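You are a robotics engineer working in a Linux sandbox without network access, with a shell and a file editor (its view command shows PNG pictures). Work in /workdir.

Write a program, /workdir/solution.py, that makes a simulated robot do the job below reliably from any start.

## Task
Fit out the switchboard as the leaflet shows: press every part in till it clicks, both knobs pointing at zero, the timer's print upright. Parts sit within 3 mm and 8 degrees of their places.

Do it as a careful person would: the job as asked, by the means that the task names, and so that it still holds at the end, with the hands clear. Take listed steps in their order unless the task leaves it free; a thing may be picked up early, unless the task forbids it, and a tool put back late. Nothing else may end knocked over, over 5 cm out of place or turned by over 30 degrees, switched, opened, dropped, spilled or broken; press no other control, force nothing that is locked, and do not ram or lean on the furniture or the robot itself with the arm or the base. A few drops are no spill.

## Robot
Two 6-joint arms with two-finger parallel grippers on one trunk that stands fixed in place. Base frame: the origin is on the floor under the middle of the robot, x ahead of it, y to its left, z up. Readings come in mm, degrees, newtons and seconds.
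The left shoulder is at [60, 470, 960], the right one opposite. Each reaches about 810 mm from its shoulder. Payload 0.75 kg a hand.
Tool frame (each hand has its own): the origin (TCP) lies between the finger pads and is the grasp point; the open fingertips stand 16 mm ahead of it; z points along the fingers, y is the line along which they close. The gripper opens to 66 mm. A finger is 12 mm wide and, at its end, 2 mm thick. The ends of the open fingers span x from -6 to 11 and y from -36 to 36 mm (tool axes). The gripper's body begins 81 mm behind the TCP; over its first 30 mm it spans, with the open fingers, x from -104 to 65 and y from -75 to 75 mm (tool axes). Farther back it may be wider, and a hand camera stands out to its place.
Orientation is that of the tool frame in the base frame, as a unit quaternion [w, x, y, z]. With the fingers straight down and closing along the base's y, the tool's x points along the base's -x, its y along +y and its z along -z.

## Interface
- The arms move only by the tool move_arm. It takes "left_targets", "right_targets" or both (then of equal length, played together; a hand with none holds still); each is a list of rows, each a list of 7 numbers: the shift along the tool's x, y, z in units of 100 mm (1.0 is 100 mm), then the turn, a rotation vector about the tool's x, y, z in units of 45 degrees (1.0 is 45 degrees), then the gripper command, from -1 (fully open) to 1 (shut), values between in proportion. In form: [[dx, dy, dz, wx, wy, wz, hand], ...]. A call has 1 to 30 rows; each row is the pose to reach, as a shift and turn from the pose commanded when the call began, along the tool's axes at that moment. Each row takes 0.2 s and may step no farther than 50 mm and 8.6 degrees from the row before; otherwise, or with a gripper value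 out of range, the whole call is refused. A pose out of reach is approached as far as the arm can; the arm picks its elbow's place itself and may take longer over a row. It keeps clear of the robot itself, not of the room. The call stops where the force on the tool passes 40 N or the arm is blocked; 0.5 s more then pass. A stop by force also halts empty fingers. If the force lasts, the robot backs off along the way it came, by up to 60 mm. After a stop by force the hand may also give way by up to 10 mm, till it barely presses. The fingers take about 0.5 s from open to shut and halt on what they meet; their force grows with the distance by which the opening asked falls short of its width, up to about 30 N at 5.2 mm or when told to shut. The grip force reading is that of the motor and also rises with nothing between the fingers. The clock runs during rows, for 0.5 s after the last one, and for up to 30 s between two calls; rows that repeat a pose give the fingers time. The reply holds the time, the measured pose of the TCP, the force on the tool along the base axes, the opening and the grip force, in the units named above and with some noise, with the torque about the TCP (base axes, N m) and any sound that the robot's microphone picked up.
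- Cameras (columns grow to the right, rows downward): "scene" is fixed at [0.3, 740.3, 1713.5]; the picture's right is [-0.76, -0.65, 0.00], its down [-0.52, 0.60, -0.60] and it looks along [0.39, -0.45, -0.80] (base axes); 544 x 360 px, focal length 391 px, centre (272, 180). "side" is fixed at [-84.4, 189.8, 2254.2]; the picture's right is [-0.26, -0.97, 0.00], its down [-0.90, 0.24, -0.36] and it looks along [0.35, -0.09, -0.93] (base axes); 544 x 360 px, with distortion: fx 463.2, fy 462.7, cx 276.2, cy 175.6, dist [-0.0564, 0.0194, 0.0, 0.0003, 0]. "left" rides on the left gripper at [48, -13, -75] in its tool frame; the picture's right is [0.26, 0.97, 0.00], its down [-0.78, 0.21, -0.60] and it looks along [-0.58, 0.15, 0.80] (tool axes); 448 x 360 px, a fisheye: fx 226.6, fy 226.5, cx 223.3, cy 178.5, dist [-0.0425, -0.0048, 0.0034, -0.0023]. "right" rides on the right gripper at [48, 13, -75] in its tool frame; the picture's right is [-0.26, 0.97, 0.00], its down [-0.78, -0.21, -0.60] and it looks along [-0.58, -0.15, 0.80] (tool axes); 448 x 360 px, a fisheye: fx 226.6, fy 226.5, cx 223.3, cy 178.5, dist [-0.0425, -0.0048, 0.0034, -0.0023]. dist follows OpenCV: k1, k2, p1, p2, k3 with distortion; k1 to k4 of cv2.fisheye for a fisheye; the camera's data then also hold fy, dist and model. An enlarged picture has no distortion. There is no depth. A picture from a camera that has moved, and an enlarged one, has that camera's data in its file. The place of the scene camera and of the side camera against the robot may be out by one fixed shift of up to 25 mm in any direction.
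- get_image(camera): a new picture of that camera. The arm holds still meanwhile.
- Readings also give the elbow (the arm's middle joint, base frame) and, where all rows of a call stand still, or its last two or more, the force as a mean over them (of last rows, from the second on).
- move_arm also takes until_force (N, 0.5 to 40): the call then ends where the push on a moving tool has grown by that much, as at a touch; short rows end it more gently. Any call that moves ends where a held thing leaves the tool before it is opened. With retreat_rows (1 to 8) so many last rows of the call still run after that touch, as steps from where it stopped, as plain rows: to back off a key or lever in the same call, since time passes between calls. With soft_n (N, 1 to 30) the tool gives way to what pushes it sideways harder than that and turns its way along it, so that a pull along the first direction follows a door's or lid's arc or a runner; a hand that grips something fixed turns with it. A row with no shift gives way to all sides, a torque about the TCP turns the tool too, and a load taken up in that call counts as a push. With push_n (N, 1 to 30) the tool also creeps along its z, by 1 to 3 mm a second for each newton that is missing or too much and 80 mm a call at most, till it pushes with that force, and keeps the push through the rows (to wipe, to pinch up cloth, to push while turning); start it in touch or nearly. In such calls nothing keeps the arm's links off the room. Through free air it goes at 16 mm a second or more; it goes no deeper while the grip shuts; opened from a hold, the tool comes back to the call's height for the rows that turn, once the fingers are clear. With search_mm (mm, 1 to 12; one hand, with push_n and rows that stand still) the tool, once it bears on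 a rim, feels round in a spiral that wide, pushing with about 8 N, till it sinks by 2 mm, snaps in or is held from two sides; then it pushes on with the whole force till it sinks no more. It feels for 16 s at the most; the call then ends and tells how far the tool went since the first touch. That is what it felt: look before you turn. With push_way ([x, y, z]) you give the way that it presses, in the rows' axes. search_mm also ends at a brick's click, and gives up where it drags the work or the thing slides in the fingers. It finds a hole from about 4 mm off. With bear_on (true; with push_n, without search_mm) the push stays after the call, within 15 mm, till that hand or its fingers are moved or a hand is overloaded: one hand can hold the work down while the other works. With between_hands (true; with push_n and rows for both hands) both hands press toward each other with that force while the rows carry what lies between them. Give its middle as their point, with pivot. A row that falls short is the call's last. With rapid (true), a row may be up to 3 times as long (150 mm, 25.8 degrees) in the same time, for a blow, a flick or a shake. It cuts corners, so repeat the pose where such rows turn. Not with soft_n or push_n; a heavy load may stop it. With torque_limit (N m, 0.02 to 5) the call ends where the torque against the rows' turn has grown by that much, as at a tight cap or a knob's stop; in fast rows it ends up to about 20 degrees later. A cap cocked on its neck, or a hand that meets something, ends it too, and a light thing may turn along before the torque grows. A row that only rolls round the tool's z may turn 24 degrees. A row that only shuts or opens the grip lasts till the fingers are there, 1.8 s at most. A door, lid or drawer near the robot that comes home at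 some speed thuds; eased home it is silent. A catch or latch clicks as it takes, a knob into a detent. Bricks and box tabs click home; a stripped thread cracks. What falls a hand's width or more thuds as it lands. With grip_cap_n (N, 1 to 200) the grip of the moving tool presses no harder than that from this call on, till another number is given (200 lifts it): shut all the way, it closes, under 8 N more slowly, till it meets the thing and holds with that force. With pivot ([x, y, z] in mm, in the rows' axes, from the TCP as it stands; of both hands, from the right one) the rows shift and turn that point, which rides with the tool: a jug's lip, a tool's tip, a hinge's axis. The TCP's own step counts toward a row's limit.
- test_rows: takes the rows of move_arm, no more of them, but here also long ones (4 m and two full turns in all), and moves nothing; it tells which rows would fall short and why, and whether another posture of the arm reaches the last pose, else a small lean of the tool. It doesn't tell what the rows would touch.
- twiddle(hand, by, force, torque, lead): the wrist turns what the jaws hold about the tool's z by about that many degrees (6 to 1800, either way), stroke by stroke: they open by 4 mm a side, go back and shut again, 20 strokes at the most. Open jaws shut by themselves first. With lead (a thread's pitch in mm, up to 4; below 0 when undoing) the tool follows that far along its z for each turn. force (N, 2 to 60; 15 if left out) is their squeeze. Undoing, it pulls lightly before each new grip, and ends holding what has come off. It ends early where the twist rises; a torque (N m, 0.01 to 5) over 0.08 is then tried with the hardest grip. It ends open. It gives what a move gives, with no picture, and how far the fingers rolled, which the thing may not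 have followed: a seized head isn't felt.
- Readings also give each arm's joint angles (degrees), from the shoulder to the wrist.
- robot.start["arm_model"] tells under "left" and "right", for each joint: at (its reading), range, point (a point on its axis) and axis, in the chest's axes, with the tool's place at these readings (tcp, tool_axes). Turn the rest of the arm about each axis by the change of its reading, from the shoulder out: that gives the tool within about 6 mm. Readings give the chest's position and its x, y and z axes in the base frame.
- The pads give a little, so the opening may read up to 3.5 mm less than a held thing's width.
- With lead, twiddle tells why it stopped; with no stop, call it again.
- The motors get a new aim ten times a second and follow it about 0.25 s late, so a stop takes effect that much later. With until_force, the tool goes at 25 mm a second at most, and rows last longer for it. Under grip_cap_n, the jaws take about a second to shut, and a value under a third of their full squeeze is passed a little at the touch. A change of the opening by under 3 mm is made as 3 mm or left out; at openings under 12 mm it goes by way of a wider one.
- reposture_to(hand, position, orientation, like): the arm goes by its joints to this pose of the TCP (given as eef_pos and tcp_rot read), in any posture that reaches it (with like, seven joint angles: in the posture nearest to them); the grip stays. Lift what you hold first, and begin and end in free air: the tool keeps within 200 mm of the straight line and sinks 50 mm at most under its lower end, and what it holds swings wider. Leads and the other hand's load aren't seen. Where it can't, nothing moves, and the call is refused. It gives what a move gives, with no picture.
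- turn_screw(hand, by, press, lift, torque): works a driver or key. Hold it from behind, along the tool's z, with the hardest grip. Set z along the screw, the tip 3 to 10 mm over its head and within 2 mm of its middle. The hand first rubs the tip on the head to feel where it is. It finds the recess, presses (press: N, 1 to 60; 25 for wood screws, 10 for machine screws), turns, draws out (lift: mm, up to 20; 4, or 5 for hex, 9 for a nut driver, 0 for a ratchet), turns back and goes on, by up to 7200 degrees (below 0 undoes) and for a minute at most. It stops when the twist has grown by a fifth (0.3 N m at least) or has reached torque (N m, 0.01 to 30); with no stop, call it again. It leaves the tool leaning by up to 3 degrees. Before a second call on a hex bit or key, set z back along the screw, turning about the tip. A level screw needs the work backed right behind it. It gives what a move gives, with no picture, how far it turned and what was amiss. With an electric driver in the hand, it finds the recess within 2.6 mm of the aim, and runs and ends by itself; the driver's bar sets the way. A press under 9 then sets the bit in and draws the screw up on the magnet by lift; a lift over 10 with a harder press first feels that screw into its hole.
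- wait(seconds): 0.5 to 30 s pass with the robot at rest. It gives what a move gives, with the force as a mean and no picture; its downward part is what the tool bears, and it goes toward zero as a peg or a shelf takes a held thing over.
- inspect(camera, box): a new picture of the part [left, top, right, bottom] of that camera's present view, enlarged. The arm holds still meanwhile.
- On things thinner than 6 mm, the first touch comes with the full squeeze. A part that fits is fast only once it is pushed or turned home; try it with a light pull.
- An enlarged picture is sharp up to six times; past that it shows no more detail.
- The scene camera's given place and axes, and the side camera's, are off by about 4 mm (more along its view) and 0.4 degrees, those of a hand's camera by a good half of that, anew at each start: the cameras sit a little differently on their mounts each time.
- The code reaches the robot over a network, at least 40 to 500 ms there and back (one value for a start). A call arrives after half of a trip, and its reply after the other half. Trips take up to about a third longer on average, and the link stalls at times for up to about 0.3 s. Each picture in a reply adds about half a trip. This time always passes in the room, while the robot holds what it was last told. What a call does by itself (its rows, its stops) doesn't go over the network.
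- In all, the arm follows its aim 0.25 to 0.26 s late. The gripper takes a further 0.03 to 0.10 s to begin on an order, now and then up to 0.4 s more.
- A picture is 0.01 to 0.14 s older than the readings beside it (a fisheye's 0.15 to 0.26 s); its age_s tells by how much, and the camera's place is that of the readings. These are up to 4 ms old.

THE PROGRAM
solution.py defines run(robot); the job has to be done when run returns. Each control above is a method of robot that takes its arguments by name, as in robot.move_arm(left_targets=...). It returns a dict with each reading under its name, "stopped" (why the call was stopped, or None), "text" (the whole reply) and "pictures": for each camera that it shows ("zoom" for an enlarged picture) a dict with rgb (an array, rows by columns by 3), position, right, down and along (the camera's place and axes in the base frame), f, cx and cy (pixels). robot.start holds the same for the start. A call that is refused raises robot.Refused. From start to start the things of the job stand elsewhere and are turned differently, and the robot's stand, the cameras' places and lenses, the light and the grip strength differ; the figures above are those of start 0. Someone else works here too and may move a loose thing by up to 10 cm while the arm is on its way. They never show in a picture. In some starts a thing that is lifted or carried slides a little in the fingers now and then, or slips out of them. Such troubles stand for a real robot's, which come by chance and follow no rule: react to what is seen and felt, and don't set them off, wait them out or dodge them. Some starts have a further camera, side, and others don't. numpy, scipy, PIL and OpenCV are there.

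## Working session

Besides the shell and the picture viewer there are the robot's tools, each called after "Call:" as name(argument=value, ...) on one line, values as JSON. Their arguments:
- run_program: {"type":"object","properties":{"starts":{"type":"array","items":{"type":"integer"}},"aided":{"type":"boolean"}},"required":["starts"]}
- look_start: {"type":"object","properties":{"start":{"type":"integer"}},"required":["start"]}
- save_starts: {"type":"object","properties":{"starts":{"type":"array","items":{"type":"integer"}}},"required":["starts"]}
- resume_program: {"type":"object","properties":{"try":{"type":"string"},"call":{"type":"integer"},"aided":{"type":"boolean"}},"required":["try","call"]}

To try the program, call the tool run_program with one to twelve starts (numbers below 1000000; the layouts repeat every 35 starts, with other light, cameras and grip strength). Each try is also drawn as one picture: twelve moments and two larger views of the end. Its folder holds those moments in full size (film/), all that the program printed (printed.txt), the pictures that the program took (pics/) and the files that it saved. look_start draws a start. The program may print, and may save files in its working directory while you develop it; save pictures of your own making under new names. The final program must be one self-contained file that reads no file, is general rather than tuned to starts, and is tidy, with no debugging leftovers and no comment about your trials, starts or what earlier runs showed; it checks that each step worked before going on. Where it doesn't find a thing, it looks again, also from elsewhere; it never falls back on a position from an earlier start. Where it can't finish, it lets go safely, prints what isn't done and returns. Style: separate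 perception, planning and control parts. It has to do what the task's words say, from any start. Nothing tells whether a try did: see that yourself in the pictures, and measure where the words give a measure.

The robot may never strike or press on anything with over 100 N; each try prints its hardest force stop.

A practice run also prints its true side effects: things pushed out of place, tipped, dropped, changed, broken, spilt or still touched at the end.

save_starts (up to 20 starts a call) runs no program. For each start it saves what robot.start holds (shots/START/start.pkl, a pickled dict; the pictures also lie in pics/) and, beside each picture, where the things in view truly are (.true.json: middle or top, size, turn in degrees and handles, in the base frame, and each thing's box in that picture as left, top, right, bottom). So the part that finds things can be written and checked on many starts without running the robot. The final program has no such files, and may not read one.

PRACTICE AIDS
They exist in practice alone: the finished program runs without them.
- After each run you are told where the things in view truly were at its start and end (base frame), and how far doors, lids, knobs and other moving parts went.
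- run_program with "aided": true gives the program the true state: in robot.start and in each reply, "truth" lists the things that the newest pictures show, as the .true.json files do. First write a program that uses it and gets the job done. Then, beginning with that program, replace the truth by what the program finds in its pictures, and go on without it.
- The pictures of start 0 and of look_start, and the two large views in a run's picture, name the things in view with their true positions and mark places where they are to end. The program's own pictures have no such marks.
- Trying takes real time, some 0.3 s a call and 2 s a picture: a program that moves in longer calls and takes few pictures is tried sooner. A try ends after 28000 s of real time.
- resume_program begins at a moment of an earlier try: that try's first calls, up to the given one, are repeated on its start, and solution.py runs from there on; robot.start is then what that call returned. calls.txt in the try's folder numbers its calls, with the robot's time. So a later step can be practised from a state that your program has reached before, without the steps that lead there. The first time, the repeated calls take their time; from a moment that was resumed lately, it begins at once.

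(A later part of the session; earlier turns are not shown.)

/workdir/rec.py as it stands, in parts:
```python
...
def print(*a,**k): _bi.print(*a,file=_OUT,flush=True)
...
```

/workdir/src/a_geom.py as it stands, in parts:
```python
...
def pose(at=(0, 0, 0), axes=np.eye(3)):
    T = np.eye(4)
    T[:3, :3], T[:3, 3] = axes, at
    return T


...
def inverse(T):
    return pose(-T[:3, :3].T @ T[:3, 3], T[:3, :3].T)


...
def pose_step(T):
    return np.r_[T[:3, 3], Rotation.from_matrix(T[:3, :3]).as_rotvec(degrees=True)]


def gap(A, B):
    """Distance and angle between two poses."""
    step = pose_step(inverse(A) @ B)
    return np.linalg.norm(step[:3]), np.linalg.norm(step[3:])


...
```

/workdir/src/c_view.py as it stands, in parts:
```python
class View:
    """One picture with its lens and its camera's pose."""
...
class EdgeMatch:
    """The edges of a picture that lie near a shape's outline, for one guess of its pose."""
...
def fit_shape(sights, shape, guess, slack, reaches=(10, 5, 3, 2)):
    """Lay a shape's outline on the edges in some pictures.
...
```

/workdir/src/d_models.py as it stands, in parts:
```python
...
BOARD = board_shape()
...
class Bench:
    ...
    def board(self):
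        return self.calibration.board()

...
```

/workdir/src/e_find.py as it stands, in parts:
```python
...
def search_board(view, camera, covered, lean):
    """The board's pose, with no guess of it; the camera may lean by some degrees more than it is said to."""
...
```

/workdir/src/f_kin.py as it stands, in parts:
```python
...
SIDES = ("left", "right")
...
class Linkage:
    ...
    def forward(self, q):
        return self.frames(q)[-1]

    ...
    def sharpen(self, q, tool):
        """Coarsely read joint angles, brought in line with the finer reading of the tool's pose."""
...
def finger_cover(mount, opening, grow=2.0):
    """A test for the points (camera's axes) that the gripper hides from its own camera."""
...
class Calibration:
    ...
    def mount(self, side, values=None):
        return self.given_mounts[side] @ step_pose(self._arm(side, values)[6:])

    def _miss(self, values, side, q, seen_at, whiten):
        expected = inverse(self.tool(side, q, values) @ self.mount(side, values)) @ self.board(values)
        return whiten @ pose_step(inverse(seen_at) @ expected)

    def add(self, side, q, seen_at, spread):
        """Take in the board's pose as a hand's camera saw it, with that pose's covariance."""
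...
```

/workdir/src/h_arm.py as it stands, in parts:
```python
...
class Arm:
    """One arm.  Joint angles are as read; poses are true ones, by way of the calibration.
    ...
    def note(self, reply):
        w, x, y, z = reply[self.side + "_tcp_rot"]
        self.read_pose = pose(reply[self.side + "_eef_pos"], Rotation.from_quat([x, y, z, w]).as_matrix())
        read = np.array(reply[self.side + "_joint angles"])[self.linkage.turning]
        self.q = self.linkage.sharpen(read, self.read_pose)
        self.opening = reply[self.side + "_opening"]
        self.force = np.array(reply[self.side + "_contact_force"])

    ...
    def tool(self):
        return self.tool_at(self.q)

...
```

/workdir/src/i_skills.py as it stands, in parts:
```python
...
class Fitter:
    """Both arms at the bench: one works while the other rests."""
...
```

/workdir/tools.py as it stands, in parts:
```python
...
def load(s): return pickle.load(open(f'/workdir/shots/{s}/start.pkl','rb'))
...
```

```bash
cd /workdir; grep -E "^==|TROUBLE|stray|Not done|^calls|board 0.*\[.* .* .*\]$" runs/033_start63/out.txt | grep -v "^    board" | cut -c1-130 | head -70; for s in 41 52 59 60 61 64 65 66 68 69 105; do echo "--- $s"; grep -E "TROUBLE|stray|Not done" runs/033_start$s/out.txt | cut -c1-150; done
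```

```text
left board 0.69 [443.  153.3 772.9]
right board 0.32 [457.7 159.  771.3]
right board 0.37 [473.7 154.2 758.4]
== porcelain fuse left stops 0    cost 2.6 width 58 z [-0.   0.8 -0.7] t=193
== porcelain fuse left stops 0    cost 4.0 width 58 z [-0.   0.8 -0.6] t=243
  TROUBLE the part lies wrongly in the fingers c135
== porcelain fuse left stops 1    cost 8.7 width 58 z [-0.  1. -0.] t=308
== porcelain fuse left stops 0    cost 3.5 width 58 z [-0.   0.8 -0.7] t=349
== small fuse left stops 1    cost 9.3 width 28 z [ 0.  1. -0.] t=433
== small fuse left stops 0    cost 4.2 width 44 z [-0.   0.7 -0.8] t=469
== small fuse left stops 1    cost 7.3 width 44 z [-0.  1. -0.] t=474
== small fuse left stops 0    cost 4.2 width 44 z [-0.   0.7 -0.8] t=518
== relay right stops 1    cost 4.1 width 29 z [ 0.  -0.3 -1. ] t=571
  TROUBLE the fingers didn't shut on the part c336
== relay right stops 1    cost 7.2 width 29 z [-0.   0.8 -0.6] t=616
== relay right stops 1    cost 7.2 width 29 z [-0.   0.8 -0.6] t=633
  TROUBLE the part isn't held as it should be c359
== relay right stops 1    cost 9.2 width 29 z [-0.   0.8 -0.6] t=703
== relay right stops 1    cost 10.0 width 29 z [-0.   0.8 -0.7] t=720
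  TROUBLE the part isn't where it was c380
== relay right stops 1    cost 8.7 width 29 z [-0.   0.8 -0.6] t=788
  TROUBLE the part isn't where it was c397
== relay right stops 2    cost 9.6 width 29 z [-0.  1. -0.] t=822
== relay right stops 1    cost 6.4 width 29 z [-0.   0.7 -0.8] t=889
  TROUBLE the part isn't where it was c436
== relay right stops 1    cost 6.7 width 29 z [-0.   0.8 -0.6] t=917
== relay right stops 1    cost 6.7 width 29 z [-0.   0.8 -0.6] t=934
  TROUBLE the part isn't held as it should be c456
== relay right stops 1    cost 8.4 width 29 z [-0.   0.8 -0.6] t=976
  TROUBLE the part isn't where it was c463
== relay right stops 1    cost 9.2 width 29 z [-0.   0.7 -0.8] t=1003
  TROUBLE the part isn't where it was c470
== relay right stops 2    cost 9.6 width 29 z [-0.  1. -0.] t=1035
== relay right stops 1    cost 6.5 width 29 z [-0.   0.7 -0.8] t=1100
  TROUBLE the part isn't where it was c505
== relay right stops 1    cost 7.7 width 29 z [-0.   0.8 -0.6] t=1164
  TROUBLE the part isn't where it was c522
== relay right stops 2    cost 10.2 width 29 z [-0.  1. -0.] t=1219
  TROUBLE the part isn't held as it should be c550
== relay right stops 1    cost 10.5 width 29 z [-0.   0.7 -0.8] t=1304
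  TROUBLE the part isn't where it was c565
== relay right stops 2    cost 11.2 width 29 z [-0.  1. -0.] t=1374
  TROUBLE the part isn't held as it should be c591
== relay right stops 1    cost 11.8 width 29 z [-0.   0.8 -0.6] t=1449
  TROUBLE the part isn't where it was c606
== relay right stops 2    cost 12.8 width 29 z [-0.   0.9  0.5] t=1513
== relay right stops 2    cost 13.0 width 29 z [-0.   0.9  0.5] t=1540
  TROUBLE the hand doesn't get to the part c635
== relay right stops 2    cost 14.0 width 29 z [-0.   1.  -0.3] t=1591
== relay right stops 2    cost 11.8 width 29 z [-0.   0.9  0.5] t=1623
== relay right stops 2    cost 11.6 width 29 z [-0.   0.9  0.5] t=1654
  TROUBLE the part isn't held as it should be c658
== timer right stops 1    cost 4.9 width 45 z [-0.  1. -0.] t=1734
  TROUBLE the part isn't where it was c674
== timer right stops 1    cost 5.3 width 45 z [-0.   1.   0.3] t=2100
  TROUBLE the part isn't where it was c821
== timer right stops 1    cost 6.2 width 45 z [-0.   1.  -0.3] t=2154
  TROUBLE the part isn't where it was c838
== timer right stops 1    cost 6.9 width 56 z [ 0.  1. -0.] t=2208
  TROUBLE the part isn't where it was c854
== timer right stops 1    cost 6.9 width 56 z [ 0.  1. -0.] t=2257
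  TROUBLE the part isn't where it was c870
== timer right stops 1    cost 7.5 width 45 z [-0.   0.9  0.5] t=2306
== timer right stops 0    cost 4.9 width 45 z [-0.   0.8 -0.6] t=2320
  TROUBLE the part isn't where it was c889
== timer right stops 1    cost 7.5 width 45 z [-0.   1.   0.3] t=2367
== timer right stops 1    cost 6.7 width 45 z [-0.   1.   0.3] t=2380
  TROUBLE the part isn't held as it should be c916
== timer right stops 1    cost 7.9 width 45 z [-0.   1.  -0.3] t=2430
  TROUBLE the part isn't where it was c932
--- 41
--- 52
--- 59
  TROUBLE stopped in row 6 (right hand): the held thing left the tool; the commanded pose is now the measured one c325
  TROUBLE stopped in row 13 (right hand): the held thing left the tool; the commanded pose is now the measured one c348
--- 60
--- 61
  TROUBLE the part lies wrongly in the fingers c258
  TROUBLE stopped in row 5 (right hand): the held thing left the tool; the commanded pose is now the measured one c453
--- 64
  TROUBLE the part isn't where it was c512
--- 65
--- 66
--- 68
  TROUBLE the part lies wrongly in the fingers c186
  TROUBLE the hand doesn't get to the part c236
  TROUBLE the hand doesn't get to the part c246
  TROUBLE stopped in row 18 (right hand): the held thing left the tool; the commanded pose is now the measured one c262
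--- 69
--- 105
```

```bash
cd /workdir && cat src/f_kin.py
```

```text
# ======================================================================================
# The arms: kinematics, the gripper's shape and the calibration against the board.
# ======================================================================================

SIDES = ("left", "right")
UPPER_ARM, FOREARM, HAND_LENGTH = (59.55, 300.0), 300.0, 199.7
FULL_OPENING = 66.0
DOWN = turn("y", 180)
# The +y finger of a shut gripper in slices: z, x from, x to, y from, y to
FINGER = ((16, -2.5, 7.5, 0, 1.5), (-39, -17.5, 22.5, 3, 25), (-56, -24, 33, 4, 27), (-85, -24, 33, 4, 27))
# Rail, wrist, camera housing and hand camera: x, y and z ranges
GRIPPER_BODY = (((-30, 25), (-76, 76), (-115, -81)), ((-38, 38), (-35, 35), (-230, -115)),
                ((-113, -56), (-26, 26), (-148, -98)), ((40, 66), (-26, 26), (-90, -66)))


class Linkage:
    """Kinematics of one arm."""

    def __init__(self, model, chest):
        turning = [i for i, axis in enumerate(model["axis"]) if np.linalg.norm(axis) > 0.5]
        self.turning = turning
        self.limits = np.array(model["range"])[turning]
        self.shoulder = np.array(model["point"][1]) + chest
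        self.sense = np.sign(model["axis"][0][2])

    def frames(self, q):
        """The pose of each joint (its axis: z, y, y, z, y, z) and at last that of the tool."""
        s, q = self.sense, np.asarray(q).T
        links = (pose(self.shoulder) @ turn("z", s * q[0]), turn("y", q[1]),
                 shift(UPPER_ARM[0], 0, UPPER_ARM[1]) @ turn("y", q[2]),
                 shift(0, 0, FOREARM) @ turn("z", s * q[3]), turn("y", q[4]), turn("z", s * q[5]),
                 shift(0, 0, HAND_LENGTH))
        return list(itertools.accumulate(links, np.matmul))

    def forward(self, q):
        return self.frames(q)[-1]

    def jacobian(self, q, point=None):
        """Shift (mm) and turn (degrees) of a point that rides on the tool, per degree of each joint."""
        *joints, tool = self.frames(q)
        axes = np.array([T[:3, 1] if i in (1, 2, 4) else self.sense * T[:3, 2] for i, T in enumerate(joints)])
        levers = (tool[:3, 3] if point is None else point) - np.array([T[:3, 3] for T in joints])
        return np.r_[np.radians(np.cross(axes, levers)).T, axes.T]

    def solve(self, tool):
        """The joint angles for one pose or many, elbow up and wrist bent forward; NaN where it is too far."""
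        wrist = tool[..., :3, 3] - HAND_LENGTH * tool[..., :3, 2] - self.shoulder
        upper, crank = np.hypot(*UPPER_ARM), np.arctan2(*UPPER_ARM)
        cos = ((wrist ** 2).sum(-1) - upper ** 2 - FOREARM ** 2) / (2 * upper * FOREARM)
        bend = np.arccos(np.where(abs(cos) < 1, cos, np.nan))
        waist = np.arctan2(wrist[..., 1], wrist[..., 0])
        shoulder = (np.arctan2(np.hypot(wrist[..., 0], wrist[..., 1]), wrist[..., 2]) - crank
                    - np.arctan2(FOREARM * np.sin(bend), upper + FOREARM * cos))
        pitch = shoulder + bend + crank
        along = np.stack([np.cos(waist) * np.sin(pitch), np.sin(waist) * np.sin(pitch), np.cos(pitch)], -1)
        across = np.stack([-np.sin(waist), np.cos(waist), 0 * waist], -1)
        M = np.stack([np.cross(across, along), across, along], -2) @ tool[..., :3, :3]
        return np.degrees(np.stack([self.sense * waist, shoulder, bend + crank,
                                    self.sense * np.arctan2(M[..., 1, 2], M[..., 0, 2]),
                                    np.arccos(np.clip(M[..., 2, 2], -1, 1)),
                                    self.sense * np.arctan2(M[..., 2, 1], -M[..., 2, 0])], -1))

    def elbow(self, q):
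        waist, shoulder = np.radians(self.sense * q[..., 0]), np.radians(q[..., 1]) + np.arctan2(*UPPER_ARM)
        return self.shoulder + np.hypot(*UPPER_ARM) * np.stack(
            [np.cos(waist) * np.sin(shoulder), np.sin(waist) * np.sin(shoulder), np.cos(shoulder)], -1)

    def sharpen(self, q, tool):
        """Coarsely read joint angles, brought in line with the finer reading of the tool's pose."""
        for _ in range(2):
            now = self.forward(q)
            miss = np.r_[tool[:3, 3] - now[:3, 3], pose_step(tool @ inverse(now))[3:]]
            J = self.jacobian(q)
            q = q + np.linalg.solve(J.T @ J + 0.02 * np.eye(6), J.T @ miss)
        return q


def finger_corners(opening, side):
    return np.array([(x, side * (opening / 2 + y), z) for z, *span in FINGER
                     for x in span[:2] for y in span[2:]])


def finger_cover(mount, opening, grow=2.0):
    """A test for the points (camera's axes) that the gripper hides from its own camera."""
    hulls = [ConvexHull(finger_corners(opening, side)).equations for side in (-1, 1)]
    eye = mount[:3, 3]

    def covered(points):
        points = apply(mount, points)
        hidden = points[:, 2] < -70
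        for planes in hulls:
            closing = (points - eye) @ planes[:, :3].T
            at = -(planes[:, :3] @ eye + planes[:, 3] - grow) / np.where(abs(closing) < 1e-9, 1e-9, closing)
            near, far = np.where(closing < 0, at, -1).max(1), np.where(closing > 0, at, 9).min(1)
            hidden |= (near < far) & (near < 1) & (far > 0)
        return hidden

    return covered


class Calibration:
    """The board's place, the robot's height, joint offsets and hand-camera mounts, from all sightings of the board."""

    ARM_SLACK = np.array([1, 0.6, 0.6, 4, 3, 4, 2.5, 2.5, 4, 0.3, 0.3, 0.3])
    NOISE = np.diag([0.35, 0.35, 0.35, 0.13, 0.13, 0.1]) ** 2

    def __init__(self, linkages, mounts):
        self.linkages, self.given_mounts = linkages, mounts
        self.slack = np.r_[200, 200, 15, 30, self.ARM_SLACK, self.ARM_SLACK]
        self.prior = np.r_[480.0, np.zeros(27)]
        self.values = self.prior.copy()
        self.sightings = []

    def _arm(self, side, values=None):
        at = 4 + 12 * SIDES.index(side)
        return (self.values if values is None else values)[at:at + 12]

    def board(self, values=None):
        values = self.values if values is None else values
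        return shift(*values[:2], TABLE_HEIGHT + BOARD_SIZE[2]) @ turn("z", values[3])

    def tool(self, side, q, values=None):
        """The tool's true pose at some readings of the joints."""
        values = self.values if values is None else values
        return shift(0, 0, values[2]) @ self.linkages[side].forward(q + self._arm(side, values)[:6])

    def joints(self, side, tool):
        return self.linkages[side].solve(shift(0, 0, -self.values[2]) @ tool) - self._arm(side)[:6]

    def mount(self, side, values=None):
        return self.given_mounts[side] @ step_pose(self._arm(side, values)[6:])

    def _miss(self, values, side, q, seen_at, whiten):
        expected = inverse(self.tool(side, q, values) @ self.mount(side, values)) @ self.board(values)
        return whiten @ pose_step(inverse(seen_at) @ expected)

    def add(self, side, q, seen_at, spread):
        """Take in the board's pose as a hand's camera saw it, with that pose's covariance."""
        eye = inverse(seen_at)[:3, 3]
        about_eye = np.eye(6)
        about_eye[:3, 3:] = np.radians(np.cross(eye, np.eye(3))).T
        whiten = np.linalg.inv(np.linalg.cholesky(spread + about_eye @ self.NOISE @ about_eye.T))
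        self.sightings.append((side, q, seen_at, whiten))
        for _ in range(3):
            normal = np.diag(1 / self.slack ** 2)
            rhs = normal @ (self.prior - self.values)
            for sighting in self.sightings:
                miss = self._miss(self.values, *sighting)
                J = np.zeros((6, len(self.values)))
                first = 4 + 12 * SIDES.index(sighting[0])
                for i in (*range(4), *range(first, first + 12)):
                    J[:, i] = (self._miss(self.values + 0.01 * np.eye(28)[i], *sighting) - miss) / 0.01
                weight = 1 / (1 + miss @ miss / 30) if sighting is not self.sightings[-1] or _ else 1.0
                normal += weight * J.T @ J
                rhs -= weight * J.T @ miss
            self.values = self.values + np.linalg.solve(normal, rhs)
```

```bash
cd /workdir && head -12 runs/033_start63/out.txt | cut -c1-200; ls runs/033_start63/pics | head -24; echo; for d in runs/02[6-9]_* runs/03[0-3]_*; do echo "$d $(grep -E '^(left|right) board' $d/out.txt | awk '{printf "%s %s  ", substr($1,1,1), $3}') $(grep -E '^    \[0\.' $d/out.txt | head -2 | sed 's/\].*//' | tr -d '\n' | tr -s ' ')"; done | cut -c1-150
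```

```text
left board 0.69 [443.  153.3 772.9]
    [0.8 0.7 0.7 0.7 0.7 0.8 0.7] [ 0.   0.   0.2 -2.5 -2.7  0.3] 0.42673788678863
right board 0.32 [457.7 159.  771.3]
right board 0.37 [473.7 154.2 758.4]
    [0.2 0.2 0.3 0.1 0.2 0.2 0.5] [-0.5  0.9  0.1 -2.5 -3.4 -2.5] 0.39010892526687496
leaflet 0.53 [681.3  47.4 741. ] board [476.1 162.  780. ]
[1 c53]  study yellow lens left [542.1 429.6 751.5] 0.93 err [11.5 20.6 -1.8] tilt 0/0 True
[2 c56]  study timer right [ 367.8 -113.3  762.5] 0.65 err [19.1  8.5 -8.3] tilt 87/90 False
[3 c58]  study timer right [ 345.1 -114.5  763.3] 0.29 err [39.4  5.5 -6.2] tilt 90/90 False
[4 c60]  study timer right [ 345.1 -114.5  763.3] 0.74 err [22.9  5.8 -7.3] tilt 87/90 False
[5 c63]  study timer left [ 348.9 -117.2  763. ] 0.71 err [32.  11.1  1.1] tilt 89/90 True
[6 c65]  study green lens left [604.6 362.3 751.5] 0.81 err [14.3 21.8 -3.3] tilt 0/0 True
000_left.json
000_left.png
000_right.json
000_right.png
000_scene.json
000_scene.png
000_side.json
000_side.png
005_left.json
005_left.png
008_left.json
008_left.png
010_left.json
010_left.png
013_left.json
013_left.png
016_left.json
016_left.png
018_left.json
018_left.png
021_left.json
021_left.png
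023_left.json
023_left.png

runs/026_start17 l 0.67  r 0.69    [0.7 0.7 0.8 0.6 0.7 0.8 0.8 [0.7 0.7 0.7 0.7 0.8 0.8 0.8
runs/026_start21 l 0.64  r 0.63    [0.7 0.6 0.6 0.6 0.7 0.7 0.7 [0.7 0.7 0.7 0.6 0.7 0.8 0.8
runs/026_start26 l 0.69  r 0.70    [0.7 0.6 0.7 0.7 0.8 0.8 0.7 [0.8 0.7 0.8 0.8 0.7 0.8 0.8
runs/026_start27 l 0.64  r 0.64    [0.7 0.6 0.7 0.6 0.7 0.7 0.8 [0.7 0.6 0.7 0.7 0.7 0.7 0.7
runs/026_start32 l 0.73  r 0.76    [0.7 0.6 0.6 0.7 0.7 0.7 0.8 [0.8 0.8 0.8 0.7 0.8 0.8 0.8
runs/026_start33 l 0.57  r 0.57    [0.7 0.7 0.7 0.6 0.7 0.7 0.8 [0.6 0.6 0.6 0.6 0.7 0.6 0.7
runs/026_start6 l 0.65  r 0.62    [0.7 0.6 0.8 0.6 0.6 0.7 0.7 [0.7 0.6 0.7 0.7 0.7 0.8 0.7
runs/027_start21  
runs/027_start26 l 0.69  r 0.70    [0.7 0.6 0.7 0.7 0.8 0.8 0.7 [0.8 0.8 0.8 0.7 0.8 0.8 0.8
runs/028_start20 l 0.66  r 0.72    [0.7 0.7 0.7 0.6 0.7 0.8 0.7 [0.8 0.7 0.8 0.8 0.8 0.8 0.8
runs/028_start21 l 0.64  r 0.63    [0.7 0.6 0.6 0.6 0.7 0.7 0.8 [0.7 0.7 0.7 0.6 0.7 0.7 0.7
runs/028_start8 l 0.74  r 0.66    [0.7 0.6 0.8 0.7 0.7 0.8 0.8 [0.7 0.6 0.6 0.7 0.7 0.8 0.7
runs/029_start42 l 0.48  r 0.73    [0.5 0.6 0.6 0.6 0.6 0.6 0.6 [0.7 0.7 0.8 0.7 0.8 0.8 0.8
runs/029_start53 l 0.64  r 0.62    [0.7 0.6 0.7 0.6 0.6 0.7 0.8 [0.7 0.6 0.7 0.7 0.7 0.7 0.7
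runs/029_start55 l 0.70  r 0.56    [0.8 0.7 0.7 0.6 0.8 0.7 0.8 [0.6 0.6 0.6 0.6 0.6 0.7 0.7
runs/029_start56 l 0.72  r 0.59    [0.8 0.6 0.7 0.7 0.8 0.8 0.8 [0.7 0.7 0.7 0.6 0.7 0.7 0.7
runs/029_start62 l 0.62  r 0.69    [0.7 0.6 0.7 0.6 0.6 0.7 0.8 [0.7 0.7 0.7 0.7 0.8 0.8 0.8
runs/029_start67 l 0.72  r 0.73    [0.7 0.6 0.6 0.8 0.7 0.7 0.8 [0.7 0.7 0.8 0.7 0.8 0.8 0.8
runs/030_start70 l 0.63  r 0.54    [0.7 0.7 0.7 0.7 0.7 0.8 0.8 [0.6 0.5 0.6 0.6 0.6 0.6 0.7
runs/030_start72 l 0.70  r 0.64    [0.8 0.6 0.7 0.7 0.8 0.8 0.8 [0.7 0.7 0.7 0.6 0.7 0.8 0.8
runs/030_start73 l 0.66  r 0.64    [0.7 0.7 0.7 0.6 0.7 0.8 0.7 [0.7 0.6 0.7 0.7 0.7 0.7 0.8
runs/030_start74 l 0.73  r 0.63    [0.8 0.6 0.7 0.7 0.8 0.8 0.8 [0.7 0.7 0.7 0.6 0.8 0.7 0.7
runs/030_start75 l 0.69  r 0.56    [0.8 0.6 0.7 0.7 0.7 0.7 0.8 [0.6 0.5 0.6 0.6 0.6 0.6 0.7
runs/030_start78 l 0.74  r 0.65    [0.7 0.7 0.8 0.7 0.7 0.8 0.8 [0.7 0.6 0.6 0.7 0.7 0.8 0.7
runs/030_start79 l 0.57  r 0.67    [0.6 0.6 0.6 0.6 0.6 0.6 0.7 [0.7 0.7 0.7 0.7 0.7 0.7 0.8
runs/030_start80 l 0.52  r 0.66    [0.6 0.6 0.6 0.7 0.7 0.7 0.7 [0.7 0.6 0.7 0.7 0.8 0.8 0.8
runs/030_start81 l 0.57  r 0.64    [0.6 0.6 0.6 0.6 0.6 0.7 0.6 [0.7 0.6 0.6 0.7 0.7 0.8 0.7
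runs/030_start82 l 0.80  r 0.68    [0.8 0.7 0.7 0.8 0.8 0.8 0.8 [0.7 0.7 0.7 0.7 0.8 0.7 0.7
runs/030_start84 l 0.75  r 0.62    [0.7 0.6 0.6 0.6 0.7 0.7 0.8 [0.7 0.6 0.7 0.7 0.7 0.7 0.7
runs/030_start86 l 0.68  r 0.71    [0.7 0.6 0.6 0.6 0.7 0.7 0.7 [0.7 0.7 0.8 0.7 0.8 0.8 0.8
runs/031_start107 l 0.66  r 0.59    [0.7 0.6 0.6 0.6 0.7 0.7 0.8 [0.6 0.6 0.7 0.6 0.6 0.7 0.7
runs/031_start109 l 0.76  r 0.66    [0.8 0.7 0.7 0.7 0.8 0.8 0.8 [0.7 0.7 0.7 0.6 0.7 0.8 0.8
runs/031_start114 l 0.70  r 0.54    [0.8 0.7 0.7 0.7 0.7 0.7 0.8 [0.6 0.5 0.6 0.6 0.6 0.6 0.6
runs/031_start116 l 0.64  r 0.57    [0.7 0.6 0.7 0.6 0.7 0.8 0.7 [0.6 0.5 0.6 0.6 0.6 0.7 0.7
runs/031_start117 l 0.78  r 0.67    [0.8 0.7 0.7 0.8 0.8 0.8 0.8 [0.7 0.7 0.7 0.7 0.8 0.7 0.7
runs/031_start121 l 0.73  r 0.64    [0.7 0.7 0.7 0.6 0.7 0.7 0.8 [0.6 0.6 0.6 0.7 0.6 0.7 0.7
runs/032_start1 l 0.61  r 0.56    [0.7 0.6 0.6 0.7 0.6 0.7 0.7 [0.6 0.6 0.7 0.6 0.7 0.6 0.6
runs/032_start13 l 0.65  r 0.63    [0.7 0.7 0.8 0.7 0.7 0.8 0.8 [0.7 0.6 0.7 0.7 0.7 0.7 0.7
runs/032_start15 l 0.41  r 0.55    [0.5 0.6 0.5 0.6 0.6 0.6 0.7 [0.6 0.6 0.6 0.6 0.7 0.6 0.7
runs/032_start19 l 0.66  r 0.59    [0.7 0.6 0.7 0.6 0.6 0.7 0.7 [0.6 0.6 0.7 0.6 0.7 0.6 0.7
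runs/032_start22 l 0.62  r 0.67    [0.7 0.6 0.6 0.6 0.6 0.7 0.7 [0.7 0.6 0.7 0.8 0.7 0.8 0.8
runs/032_start23 l 0.65  r 0.65    [0.7 0.6 0.7 0.7 0.6 0.8 0.7 [0.7 0.7 0.7 0.8 0.8 0.8 0.8
runs/033_start105 l 0.65  r 0.59    [0.7 0.7 0.7 0.7 0.7 0.8 0.8 [0.6 0.6 0.6 0.6 0.7 0.6 0.7
runs/033_start41 l 0.56  r 0.59    [0.6 0.6 0.7 0.6 0.6 0.6 0.7 [0.6 0.6 0.6 0.7 0.6 0.7 0.7
runs/033_start52 l 0.70  r 0.65    [0.8 0.7 0.7 0.7 0.7 0.7 0.8 [0.7 0.6 0.7 0.7 0.7 0.8 0.8
runs/033_start59 l 0.66  r 0.67    [0.7 0.6 0.6 0.7 0.7 0.8 0.8 [0.7 0.8 0.8 0.7 0.8 0.8 0.8
runs/033_start60 l 0.73  r 0.62    [0.7 0.6 0.7 0.7 0.7 0.8 0.7 [0.7 0.7 0.7 0.6 0.8 0.7 0.7
runs/033_start61 l 0.73  r 0.66    [0.7 0.7 0.7 0.8 0.8 0.8 0.8 [0.7 0.7 0.7 0.8 0.7 0.7 0.8
runs/033_start63 l 0.69  r 0.32  r 0.37    [0.8 0.7 0.7 0.7 0.7 0.8 0.7 [0.2 0.2 0.3 0.1 0.2 0.2 0.5
runs/033_start64 l 0.69  r 0.57    [0.7 0.6 0.6 0.7 0.7 0.7 0.8 [0.6 0.5 0.6 0.6 0.6 0.7 0.7
runs/033_start65 l 0.55  r 0.70    [0.3 0.6 0.8 0.7 0.7 0.8 0.8 [0.7 0.7 0.7 0.7 0.8 0.7 0.8
runs/033_start66 l 0.64  r 0.61    [0.7 0.6 0.7 0.6 0.7 0.8 0.7 [0.7 0.6 0.7 0.7 0.7 0.7 0.7
runs/033_start68 l 0.53  r 0.73    [0.6 0.6 0.7 0.6 0.7 0.7 0.7 [0.8 0.8 0.8 0.8 0.8 0.8 0.8
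runs/033_start69 l 0.69  r 0.57    [0.7 0.6 0.7 0.7 0.7 0.7 0.8 [0.6 0.6 0.6 0.6 0.6 0.6 0.7
```

```bash
cd /workdir && ls runs/033_start63/pics | grep right.png | head -5 && cat > t86.py <<'E'
import pickle,glob,json,numpy as np,cv2,sys
from PIL import Image
exec(''.join(open(f).read()+'\n' for f in sorted(glob.glob('/workdir/src/[a-z]_*.py'))))
np.set_printoptions(precision=1,suppress=True,linewidth=200)
def pic(p):
    d=json.load(open(p[:-4]+'.json')); d['rgb']=np.array(Image.open(p).convert('RGB')); return d
def first_sights(d,side,n=1):
    class R: start=pickle.load(open(d+'/log.pkl','rb'))[0]; Refused=Exception
    arm=Arm(R,side)
    for p in sorted(glob.glob(d+'/pics/*_%s.png'%side))[1:1+n]:
        v=View(pic(p)); yield v,v.pose,finger_cover(arm.given_mount,66)
def draw(s,T):
    view,cam,cov=s; im=np.ascontiguousarray(cv2.resize(view.rgb,None,fx=2,fy=2))
    m=EdgeMatch(view,BOARD,inverse(cam)@T,3,cov)
    near=(m.strength*np.exp(-.5*m.offset**2)).max(1)
    for uv,n in zip(m.uv,near): cv2.circle(im,tuple(np.round(2*uv+.5).astype(int)),1,(0,255,0) if n>.4 else (255,0,0),-1)
    return im
if __name__=='__main__':
    ims=[]
    for s in first_sights('runs/033_start63','right',2):
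        T,sup,_=search_board(*s,lean=4); print(sup,pose_step(T)); ims.append(draw(s,T))
    cv2.imwrite('v/a.png',np.hstack(ims)[...,::-1])
E
python3 t86.py
```

```text
000_right.png
027_right.png
031_right.png
034_right.png
036_right.png
0.3189502124723676 [457.7 159.  771.   -2.2   0.4   1.5]
0.36692853667068526 [473.5 154.  757.9  -9.5  -0.5  -4.4]
```

View /workdir/v/a.png

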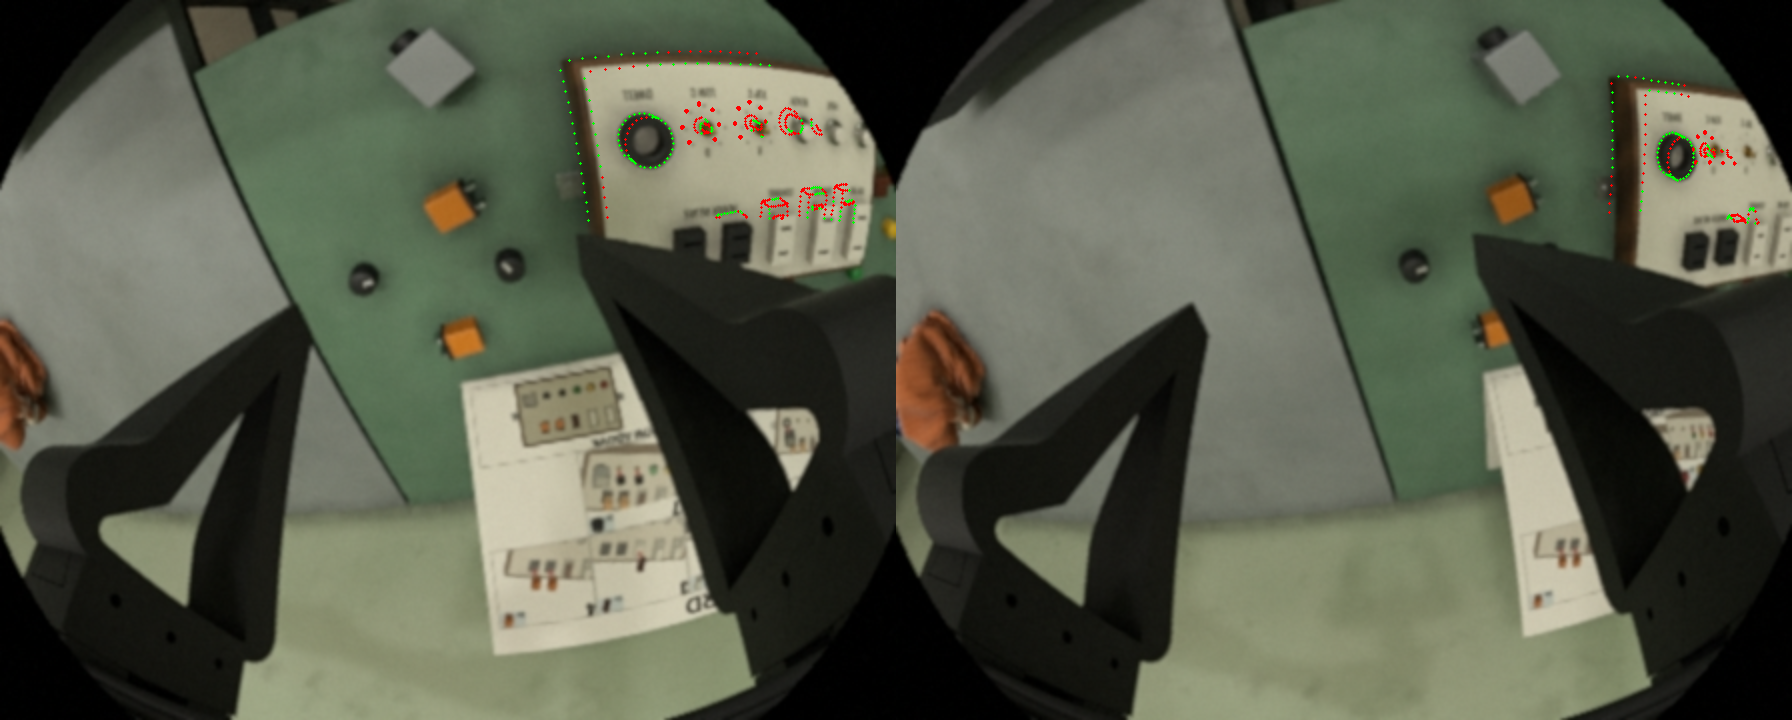

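```bash
cd /workdir && cat > t87.py <<'E'
from t86 import *
import time
def looks(d):
    start,log=pickle.load(open(d+'/log.pkl','rb'))
    class R: pass
    R.start=start; R.Refused=Exception
    f=Fitter(R); out=[]
    for i,(n,_,k,r,_) in enumerate(log):
        if n=='inspect': break
        if n=='get_image':
            arm=f.arms[k['camera']]; p=glob.glob(d+'/pics/%03d_%s.png'%(i+1,arm.side))
            if not p: continue
            v=View(pic(p[0])); out.append((arm,arm.linkage.sharpen(arm.q,v.pose@inverse(arm.given_mount)),v))
        elif isinstance(r,dict):
            for a in f.arms.values(): a.note(r)
    return f,out
if __name__=='__main__':
  ds=sorted(glob.glob('runs/03[0-3]_*'))
  for d in ds[int(sys.argv[1])::2]:
    f,L=looks(d); cal=f.calibration; line=[]
    for side in SIDES:
        mine=[l for l in L if l[0].side==side]
        first=[l for l in mine if abs(l[0].linkage.forward(l[1])[2,3]-1040)<25][:2]
        k=1 if d[-2:]!='63' or side=='left' else 2
        if side=='left':
            arm,q,v=mine[0]; cam=cal.tool(side,q)@cal.mount(side); T,s,sp=search_board(v,cam,finger_cover(cal.mount(side),66),4)
            cal.add(side,q,inverse(cam)@T,np.diag([10,10,10,3,3,3])**2); line.append('first %.2f'%s)
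        for arm,q,v in mine[k:k+7]:
            cam=cal.tool(side,q)@cal.mount(side); sight=(v,cam,finger_cover(cal.mount(side),66))
            a=fit_shape([sight],BOARD,cal.board(),(8,8,8,2,2,2),(14,9,5,3,2)); t=time.time()
            b=search_board(*sight,4) if a[1]<0.62 else None
            line.append('%d'%(100*a[1])+('/%d(%.0f)'%(100*b[1],gap(a[0],b[0])[0]) if b else ''))
            T,s,sp=max([a,b or a],key=lambda x:x[1])
            if s>0.47: cal.add(side,q,inverse(cam)@T,sp)
        line.append('|')
    res=[np.linalg.norm(cal._miss(cal.values,*s)) for s in cal.sightings]
    print(d[5:],' '.join(line),'res %.1f'%max(res),flush=True)
E
export OMP_NUM_THREADS=1 OPENBLAS_NUM_THREADS=1; time (python3 t87.py 0 > a1.txt 2>&1 &  python3 t87.py 1 > a2.txt 2>&1; wait); cat a1.txt a2.txt | cut -c1-190
```

```text
030_start70 first 0.12 24/69(254) 16/34(89) | 15/58(34) 14/58(60) | res 116.6
030_start73 first 0.47 12/69(113) | 23/18(164) 20/71(70) 67 | res 140.5
030_start75 first 0.69 68 | 28/54(14) 13/61(74) 20/47(103) | res 49.3
030_start79 first 0.16 27/13(579) 11/24(214) | 27/71(347) | res 18.4
030_start81 first 0.18 0/3(171) | 0/6(352) 14/71(110) | res 3.4
030_start84 first 0.12 25/41(132) 21/72(118) | 19/71(60) 18/22(69) 28/67(55) | res 73.8
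031_start107 first 0.57 20/24(200) | 64 0/27(242) 24/71(28) | res 27.9
031_start114 first 0.66 32/72(41) | 26/52(31) 22/47(30) 0/15(282) | res 19.5
031_start117 first 0.68 19/8(197) 76 | 20/68(77) 26/25(22) | res 3.5
032_start1 first 0.57 23/59(28) 24/10(221) | 16/9(228) 21/62(81) 12/63(121) | res 48.4
032_start15 first 0.14 31/57(140) 56/56(0) | 61/61(0) 16/62(17) | res 19.0
032_start22 first 0.58 13/65(109) | 27/62(51) 24/71(23) 15/77(26) | res 26.6
033_start105 first 0.13 22/30(174) 15/24(105) 26/67(143) | 29/57(107) 17/64(93) 26/63(58) | res 175.7
033_start52 first 0.54 15/26(178) | 23/69(54) 16/27(181) | res 4.7
033_start60 first 0.31 16/22(110) 8/26(306) | 27/66(290) 11/74(73) 60/60(0) | res 24.8
033_start63 first 0.29 27/65(320) 26/74(16) 18/67(42) | | res 37.2
033_start65 first 0.74 35/68(8) 19/67(31) | 33/67(25) 18/73(92) 30/73(57) | res 72.7
033_start68 first 0.23 18/40(96) 25/67(104) | 25/75(76) 11/77(98) 19/79(25) | res 71.6
030_start72 first 0.25 14/20(203) 13/80(329) | 72 13/72(72) 13/21(21) | res 32.7
030_start74 first 0.26 | 13/66(268) 14/15(260) 78 | res 19.2
030_start78 first 0.21 23/40(187) 12/18(135) | 0/7(387) 11/70(76) | res 1.8
030_start80 first 0.17 23/56(194) 13/66(39) | 0/0(386) 21/75(61) 15/77(28) | res 63.8
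030_start82 first 0.70 18/12(350) 76 | 19/67(62) 16/72(16) | res 52.0
030_start86 first 0.64 12/63(78) 17/22(41) | 19/75(62) 12/23(141) | res 6.1
031_start109 first 0.66 19/22(125) 80 | 19/72(127) 12/73(180) 17/72(80) | res 235.6
031_start116 first 0.27 19/24(190) 21/68(215) | 16/61(37) 16/27(236) | res 21.4
031_start121 first 0.68 16/21(154) | 19/62(35) 24/63(57) 10/25(74) | res 61.1
032_start13 first 0.15 37/71(227) 17/24(241) | 69 29/71(23) | res 24.0
032_start19 first 0.28 43/61(415) 11/20(315) | 14/65(137) 23/22(263) 21/74(13) | res 41.6
032_start23 first 0.33 16/70(120) | 18/74(98) 17/76(52) 30/28(25) | res 49.2
033_start41 first 0.65 14/24(257) 12/18(216) | 19/60(129) 70 | res 26.8
033_start59 first 0.25 28/60(281) 0/19(463) 12/73(166) | 20/77(15) 15/31(73) 27/79(33) | res 34.2
033_start61 first 0.25 29/69(360) 11/79(97) | 26/70(29) 13/41(190) | res 34.8
033_start64 first 0.72 17/68(242) 16/68(63) | 16/61(50) 20/31(40) | res 44.3
033_start66 first 0.14 20/15(266) | 12/39(480) 0/67(422) | res 99.0
033_start69 first 0.65 19/28(143) | 28/55(15) 0/6(263) 13/62(64) | res 47.5
real	3m10.652s
user	5m58.863s
sys	0m11.362s
```

```bash
cd /workdir && python3 - <<'E'
s=open('t87.py').read()
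s=s.replace("""p=glob.glob(d+'/pics/%03d_%s.png'%(i+1,arm.side))""","""p=[P[arm.side].pop(0)]""")
s=s.replace("""f=Fitter(R); out=[]""","""f=Fitter(R); out=[]; P={x:sorted(glob.glob(d+'/pics/*_%s.png'%x),key=lambda p:int(p.split('/')[-1].split('_')[0]))[1:] for x in SIDES}""")
open('t87.py','w').write(s)
E
export OMP_NUM_THREADS=1 OPENBLAS_NUM_THREADS=1; time (python3 t87.py 0 > a1.txt 2>&1 &  python3 t87.py 1 > a2.txt 2>&1; wait); cat a1.txt a2.txt | cut -c1-190
```

```text
030_start70 first 0.63 73 69 74 66 67 80 79 | 27/59(29) 53/53(0) 58/58(0) 58/58(0) 59/59(0) 59/59(0) 65 | res 3.1
030_start73 first 0.66 70 65 74 62 69 79 74 | 66 60/60(0) 67 71 67 74 78 | res 3.8
030_start75 first 0.69 75 64 72 69 68 74 80 | 20/61(21) 54/54(0) 61/61(0) 60/60(0) 59/59(0) 62 67 | res 3.0
030_start79 first 0.57 62 55/55(0) 61/61(0) 58/58(0) 56/56(0) 60/60(0) 68 | 32/73(9) 67 73 71 74 73 76 | res 2.7
030_start81 first 0.57 61/61(0) 59/59(0) 63 55/55(0) 62 71 64 | 68 59/59(0) 60/60(0) 71 70 75 74 | res 2.7
030_start84 first 0.75 67 63 64 63 72 68 80 | 66 61/61(0) 71 69 65 68 72 | res 2.8
031_start107 first 0.66 70 56/56(0) 63 62 72 74 76 | 33/64(7) 63 68 61/61(0) 64 71 71 | res 2.6
031_start114 first 0.70 75 66 72 67 70 75 82 | 25/57(8) 52/52(0) 58/57(0) 55/55(0) 56/56(0) 56/56(0) 62 | res 2.4
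031_start117 first 0.78 75 68 69 76 76 81 79 | 68 68 67 74 79 69 71 | res 3.0
032_start1 first 0.61 66 56/56(0) 58/59(0) 67 60/60(0) 71 72 | 62 63 68 59/59(0) 72 61/62(0) 63 | res 3.9
032_start15 first 0.41 53/53(0) 57/57(0) 54/54(0) 63 56/56(0) 56/56(0) 66 | 60/60(0) 55/55(0) 61/61(0) 61/61(0) 65 62 67 | res 2.9
032_start22 first 0.62 66 57/57(0) 65 63 62 70 73 | 69 62 69 74 72 77 75 | res 5.4
033_start105 first 0.65 73 70 72 68 67 79 78 | 27/64(28) 57/57(0) 64 63 65 64 69 | res 3.5
033_start52 first 0.70 76 70 70 65 75 72 81 | 69 59/59(0) 68 70 71 78 76 | res 4.1
033_start60 first 0.73 74 64 70 67 69 80 74 | 67 67 74 60/60(0) 77 69 72 | res 4.1
033_start63 first 0.69 74 65 72 74 72 82 72 | 64 57/57(0) 62 69 72 65 68 | res 2.2
033_start65 first 0.55 28/74(16) 64 76 68 66 76 78 | 73 67 72 72 77 72 78 | res 3.2
033_start68 first 0.53 60/60(0) 63 69 59/59(0) 67 73 71 | 23/76(9) 75 77 75 78 79 83 | res 2.3
030_start72 first 0.70 75 61/61(0) 68 66 79 77 80 | 68 69 72 62 72 75 76 | res 2.5
030_start74 first 0.73 76 64 70 69 78 79 80 | 70 65 74 61/61(0) 78 69 71 | res 2.2
030_start78 first 0.74 74 65 80 67 71 75 80 | 66 61/61(0) 61/62(0) 70 72 76 74 | res 3.0
030_start80 first 0.52 61/61(0) 63 62 65 66 69 74 | 70 62 74 72 75 76 79 | res 2.3
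030_start82 first 0.80 77 69 70 79 76 82 79 | 19/69(32) 68 67 74 80 70 71 | res 3.4
030_start86 first 0.68 66 63 62 58/58(0) 67 65 71 | 71 74 75 66 75 80 77 | res 4.9
031_start109 first 0.76 76 65 72 72 80 78 82 | 72 71 74 63 72 76 78 | res 2.4
031_start116 first 0.64 68 63 71 60/60(0) 68 77 70 | 64 54/54(0) 61/61(0) 60/61(0) 63 68 68 | res 4.0
031_start121 first 0.73 72 68 66 62 72 73 75 | 64 64 62 69 63 74 66 | res 2.6
032_start13 first 0.65 68 71 76 69 74 76 82 | 27/68(28) 64 69 71 68 65 72 | res 3.3
032_start19 first 0.66 69 61/61(0) 66 63 62 74 70 | 64 63 70 58/58(0) 74 64 69 | res 3.6
032_start23 first 0.65 72 62 69 68 63 77 71 | 69 74 71 78 75 79 80 | res 3.3
033_start41 first 0.56 23/64(15) 56/56(0) 66 56/56(0) 59/59(0) 61/61(0) 65 | 63 55/56(0) 60/60(0) 65 64 70 69 | res 3.6
033_start59 first 0.66 73 61/61(0) 62 67 73 77 78 | 72 75 77 66 78 79 79 | res 3.8
033_start61 first 0.73 74 69 71 77 79 84 75 | 70 71 71 77 65 72 75 | res 2.8
033_start64 first 0.69 72 64 64 68 68 73 78 | 61/61(0) 54/54(0) 60/61(0) 63 64 72 69 | res 3.0
033_start66 first 0.64 68 65 72 62 65 80 72 | 66 59/59(0) 66 69 67 72 73 | res 2.8
033_start69 first 0.69 75 64 70 68 71 73 80 | 60/60(0) 55/55(0) 60/61(0) 60/61(0) 61/61(0) 62 66 | res 2.6
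real	3m26.132s
user	5m45.875s
sys	0m5.272s
```

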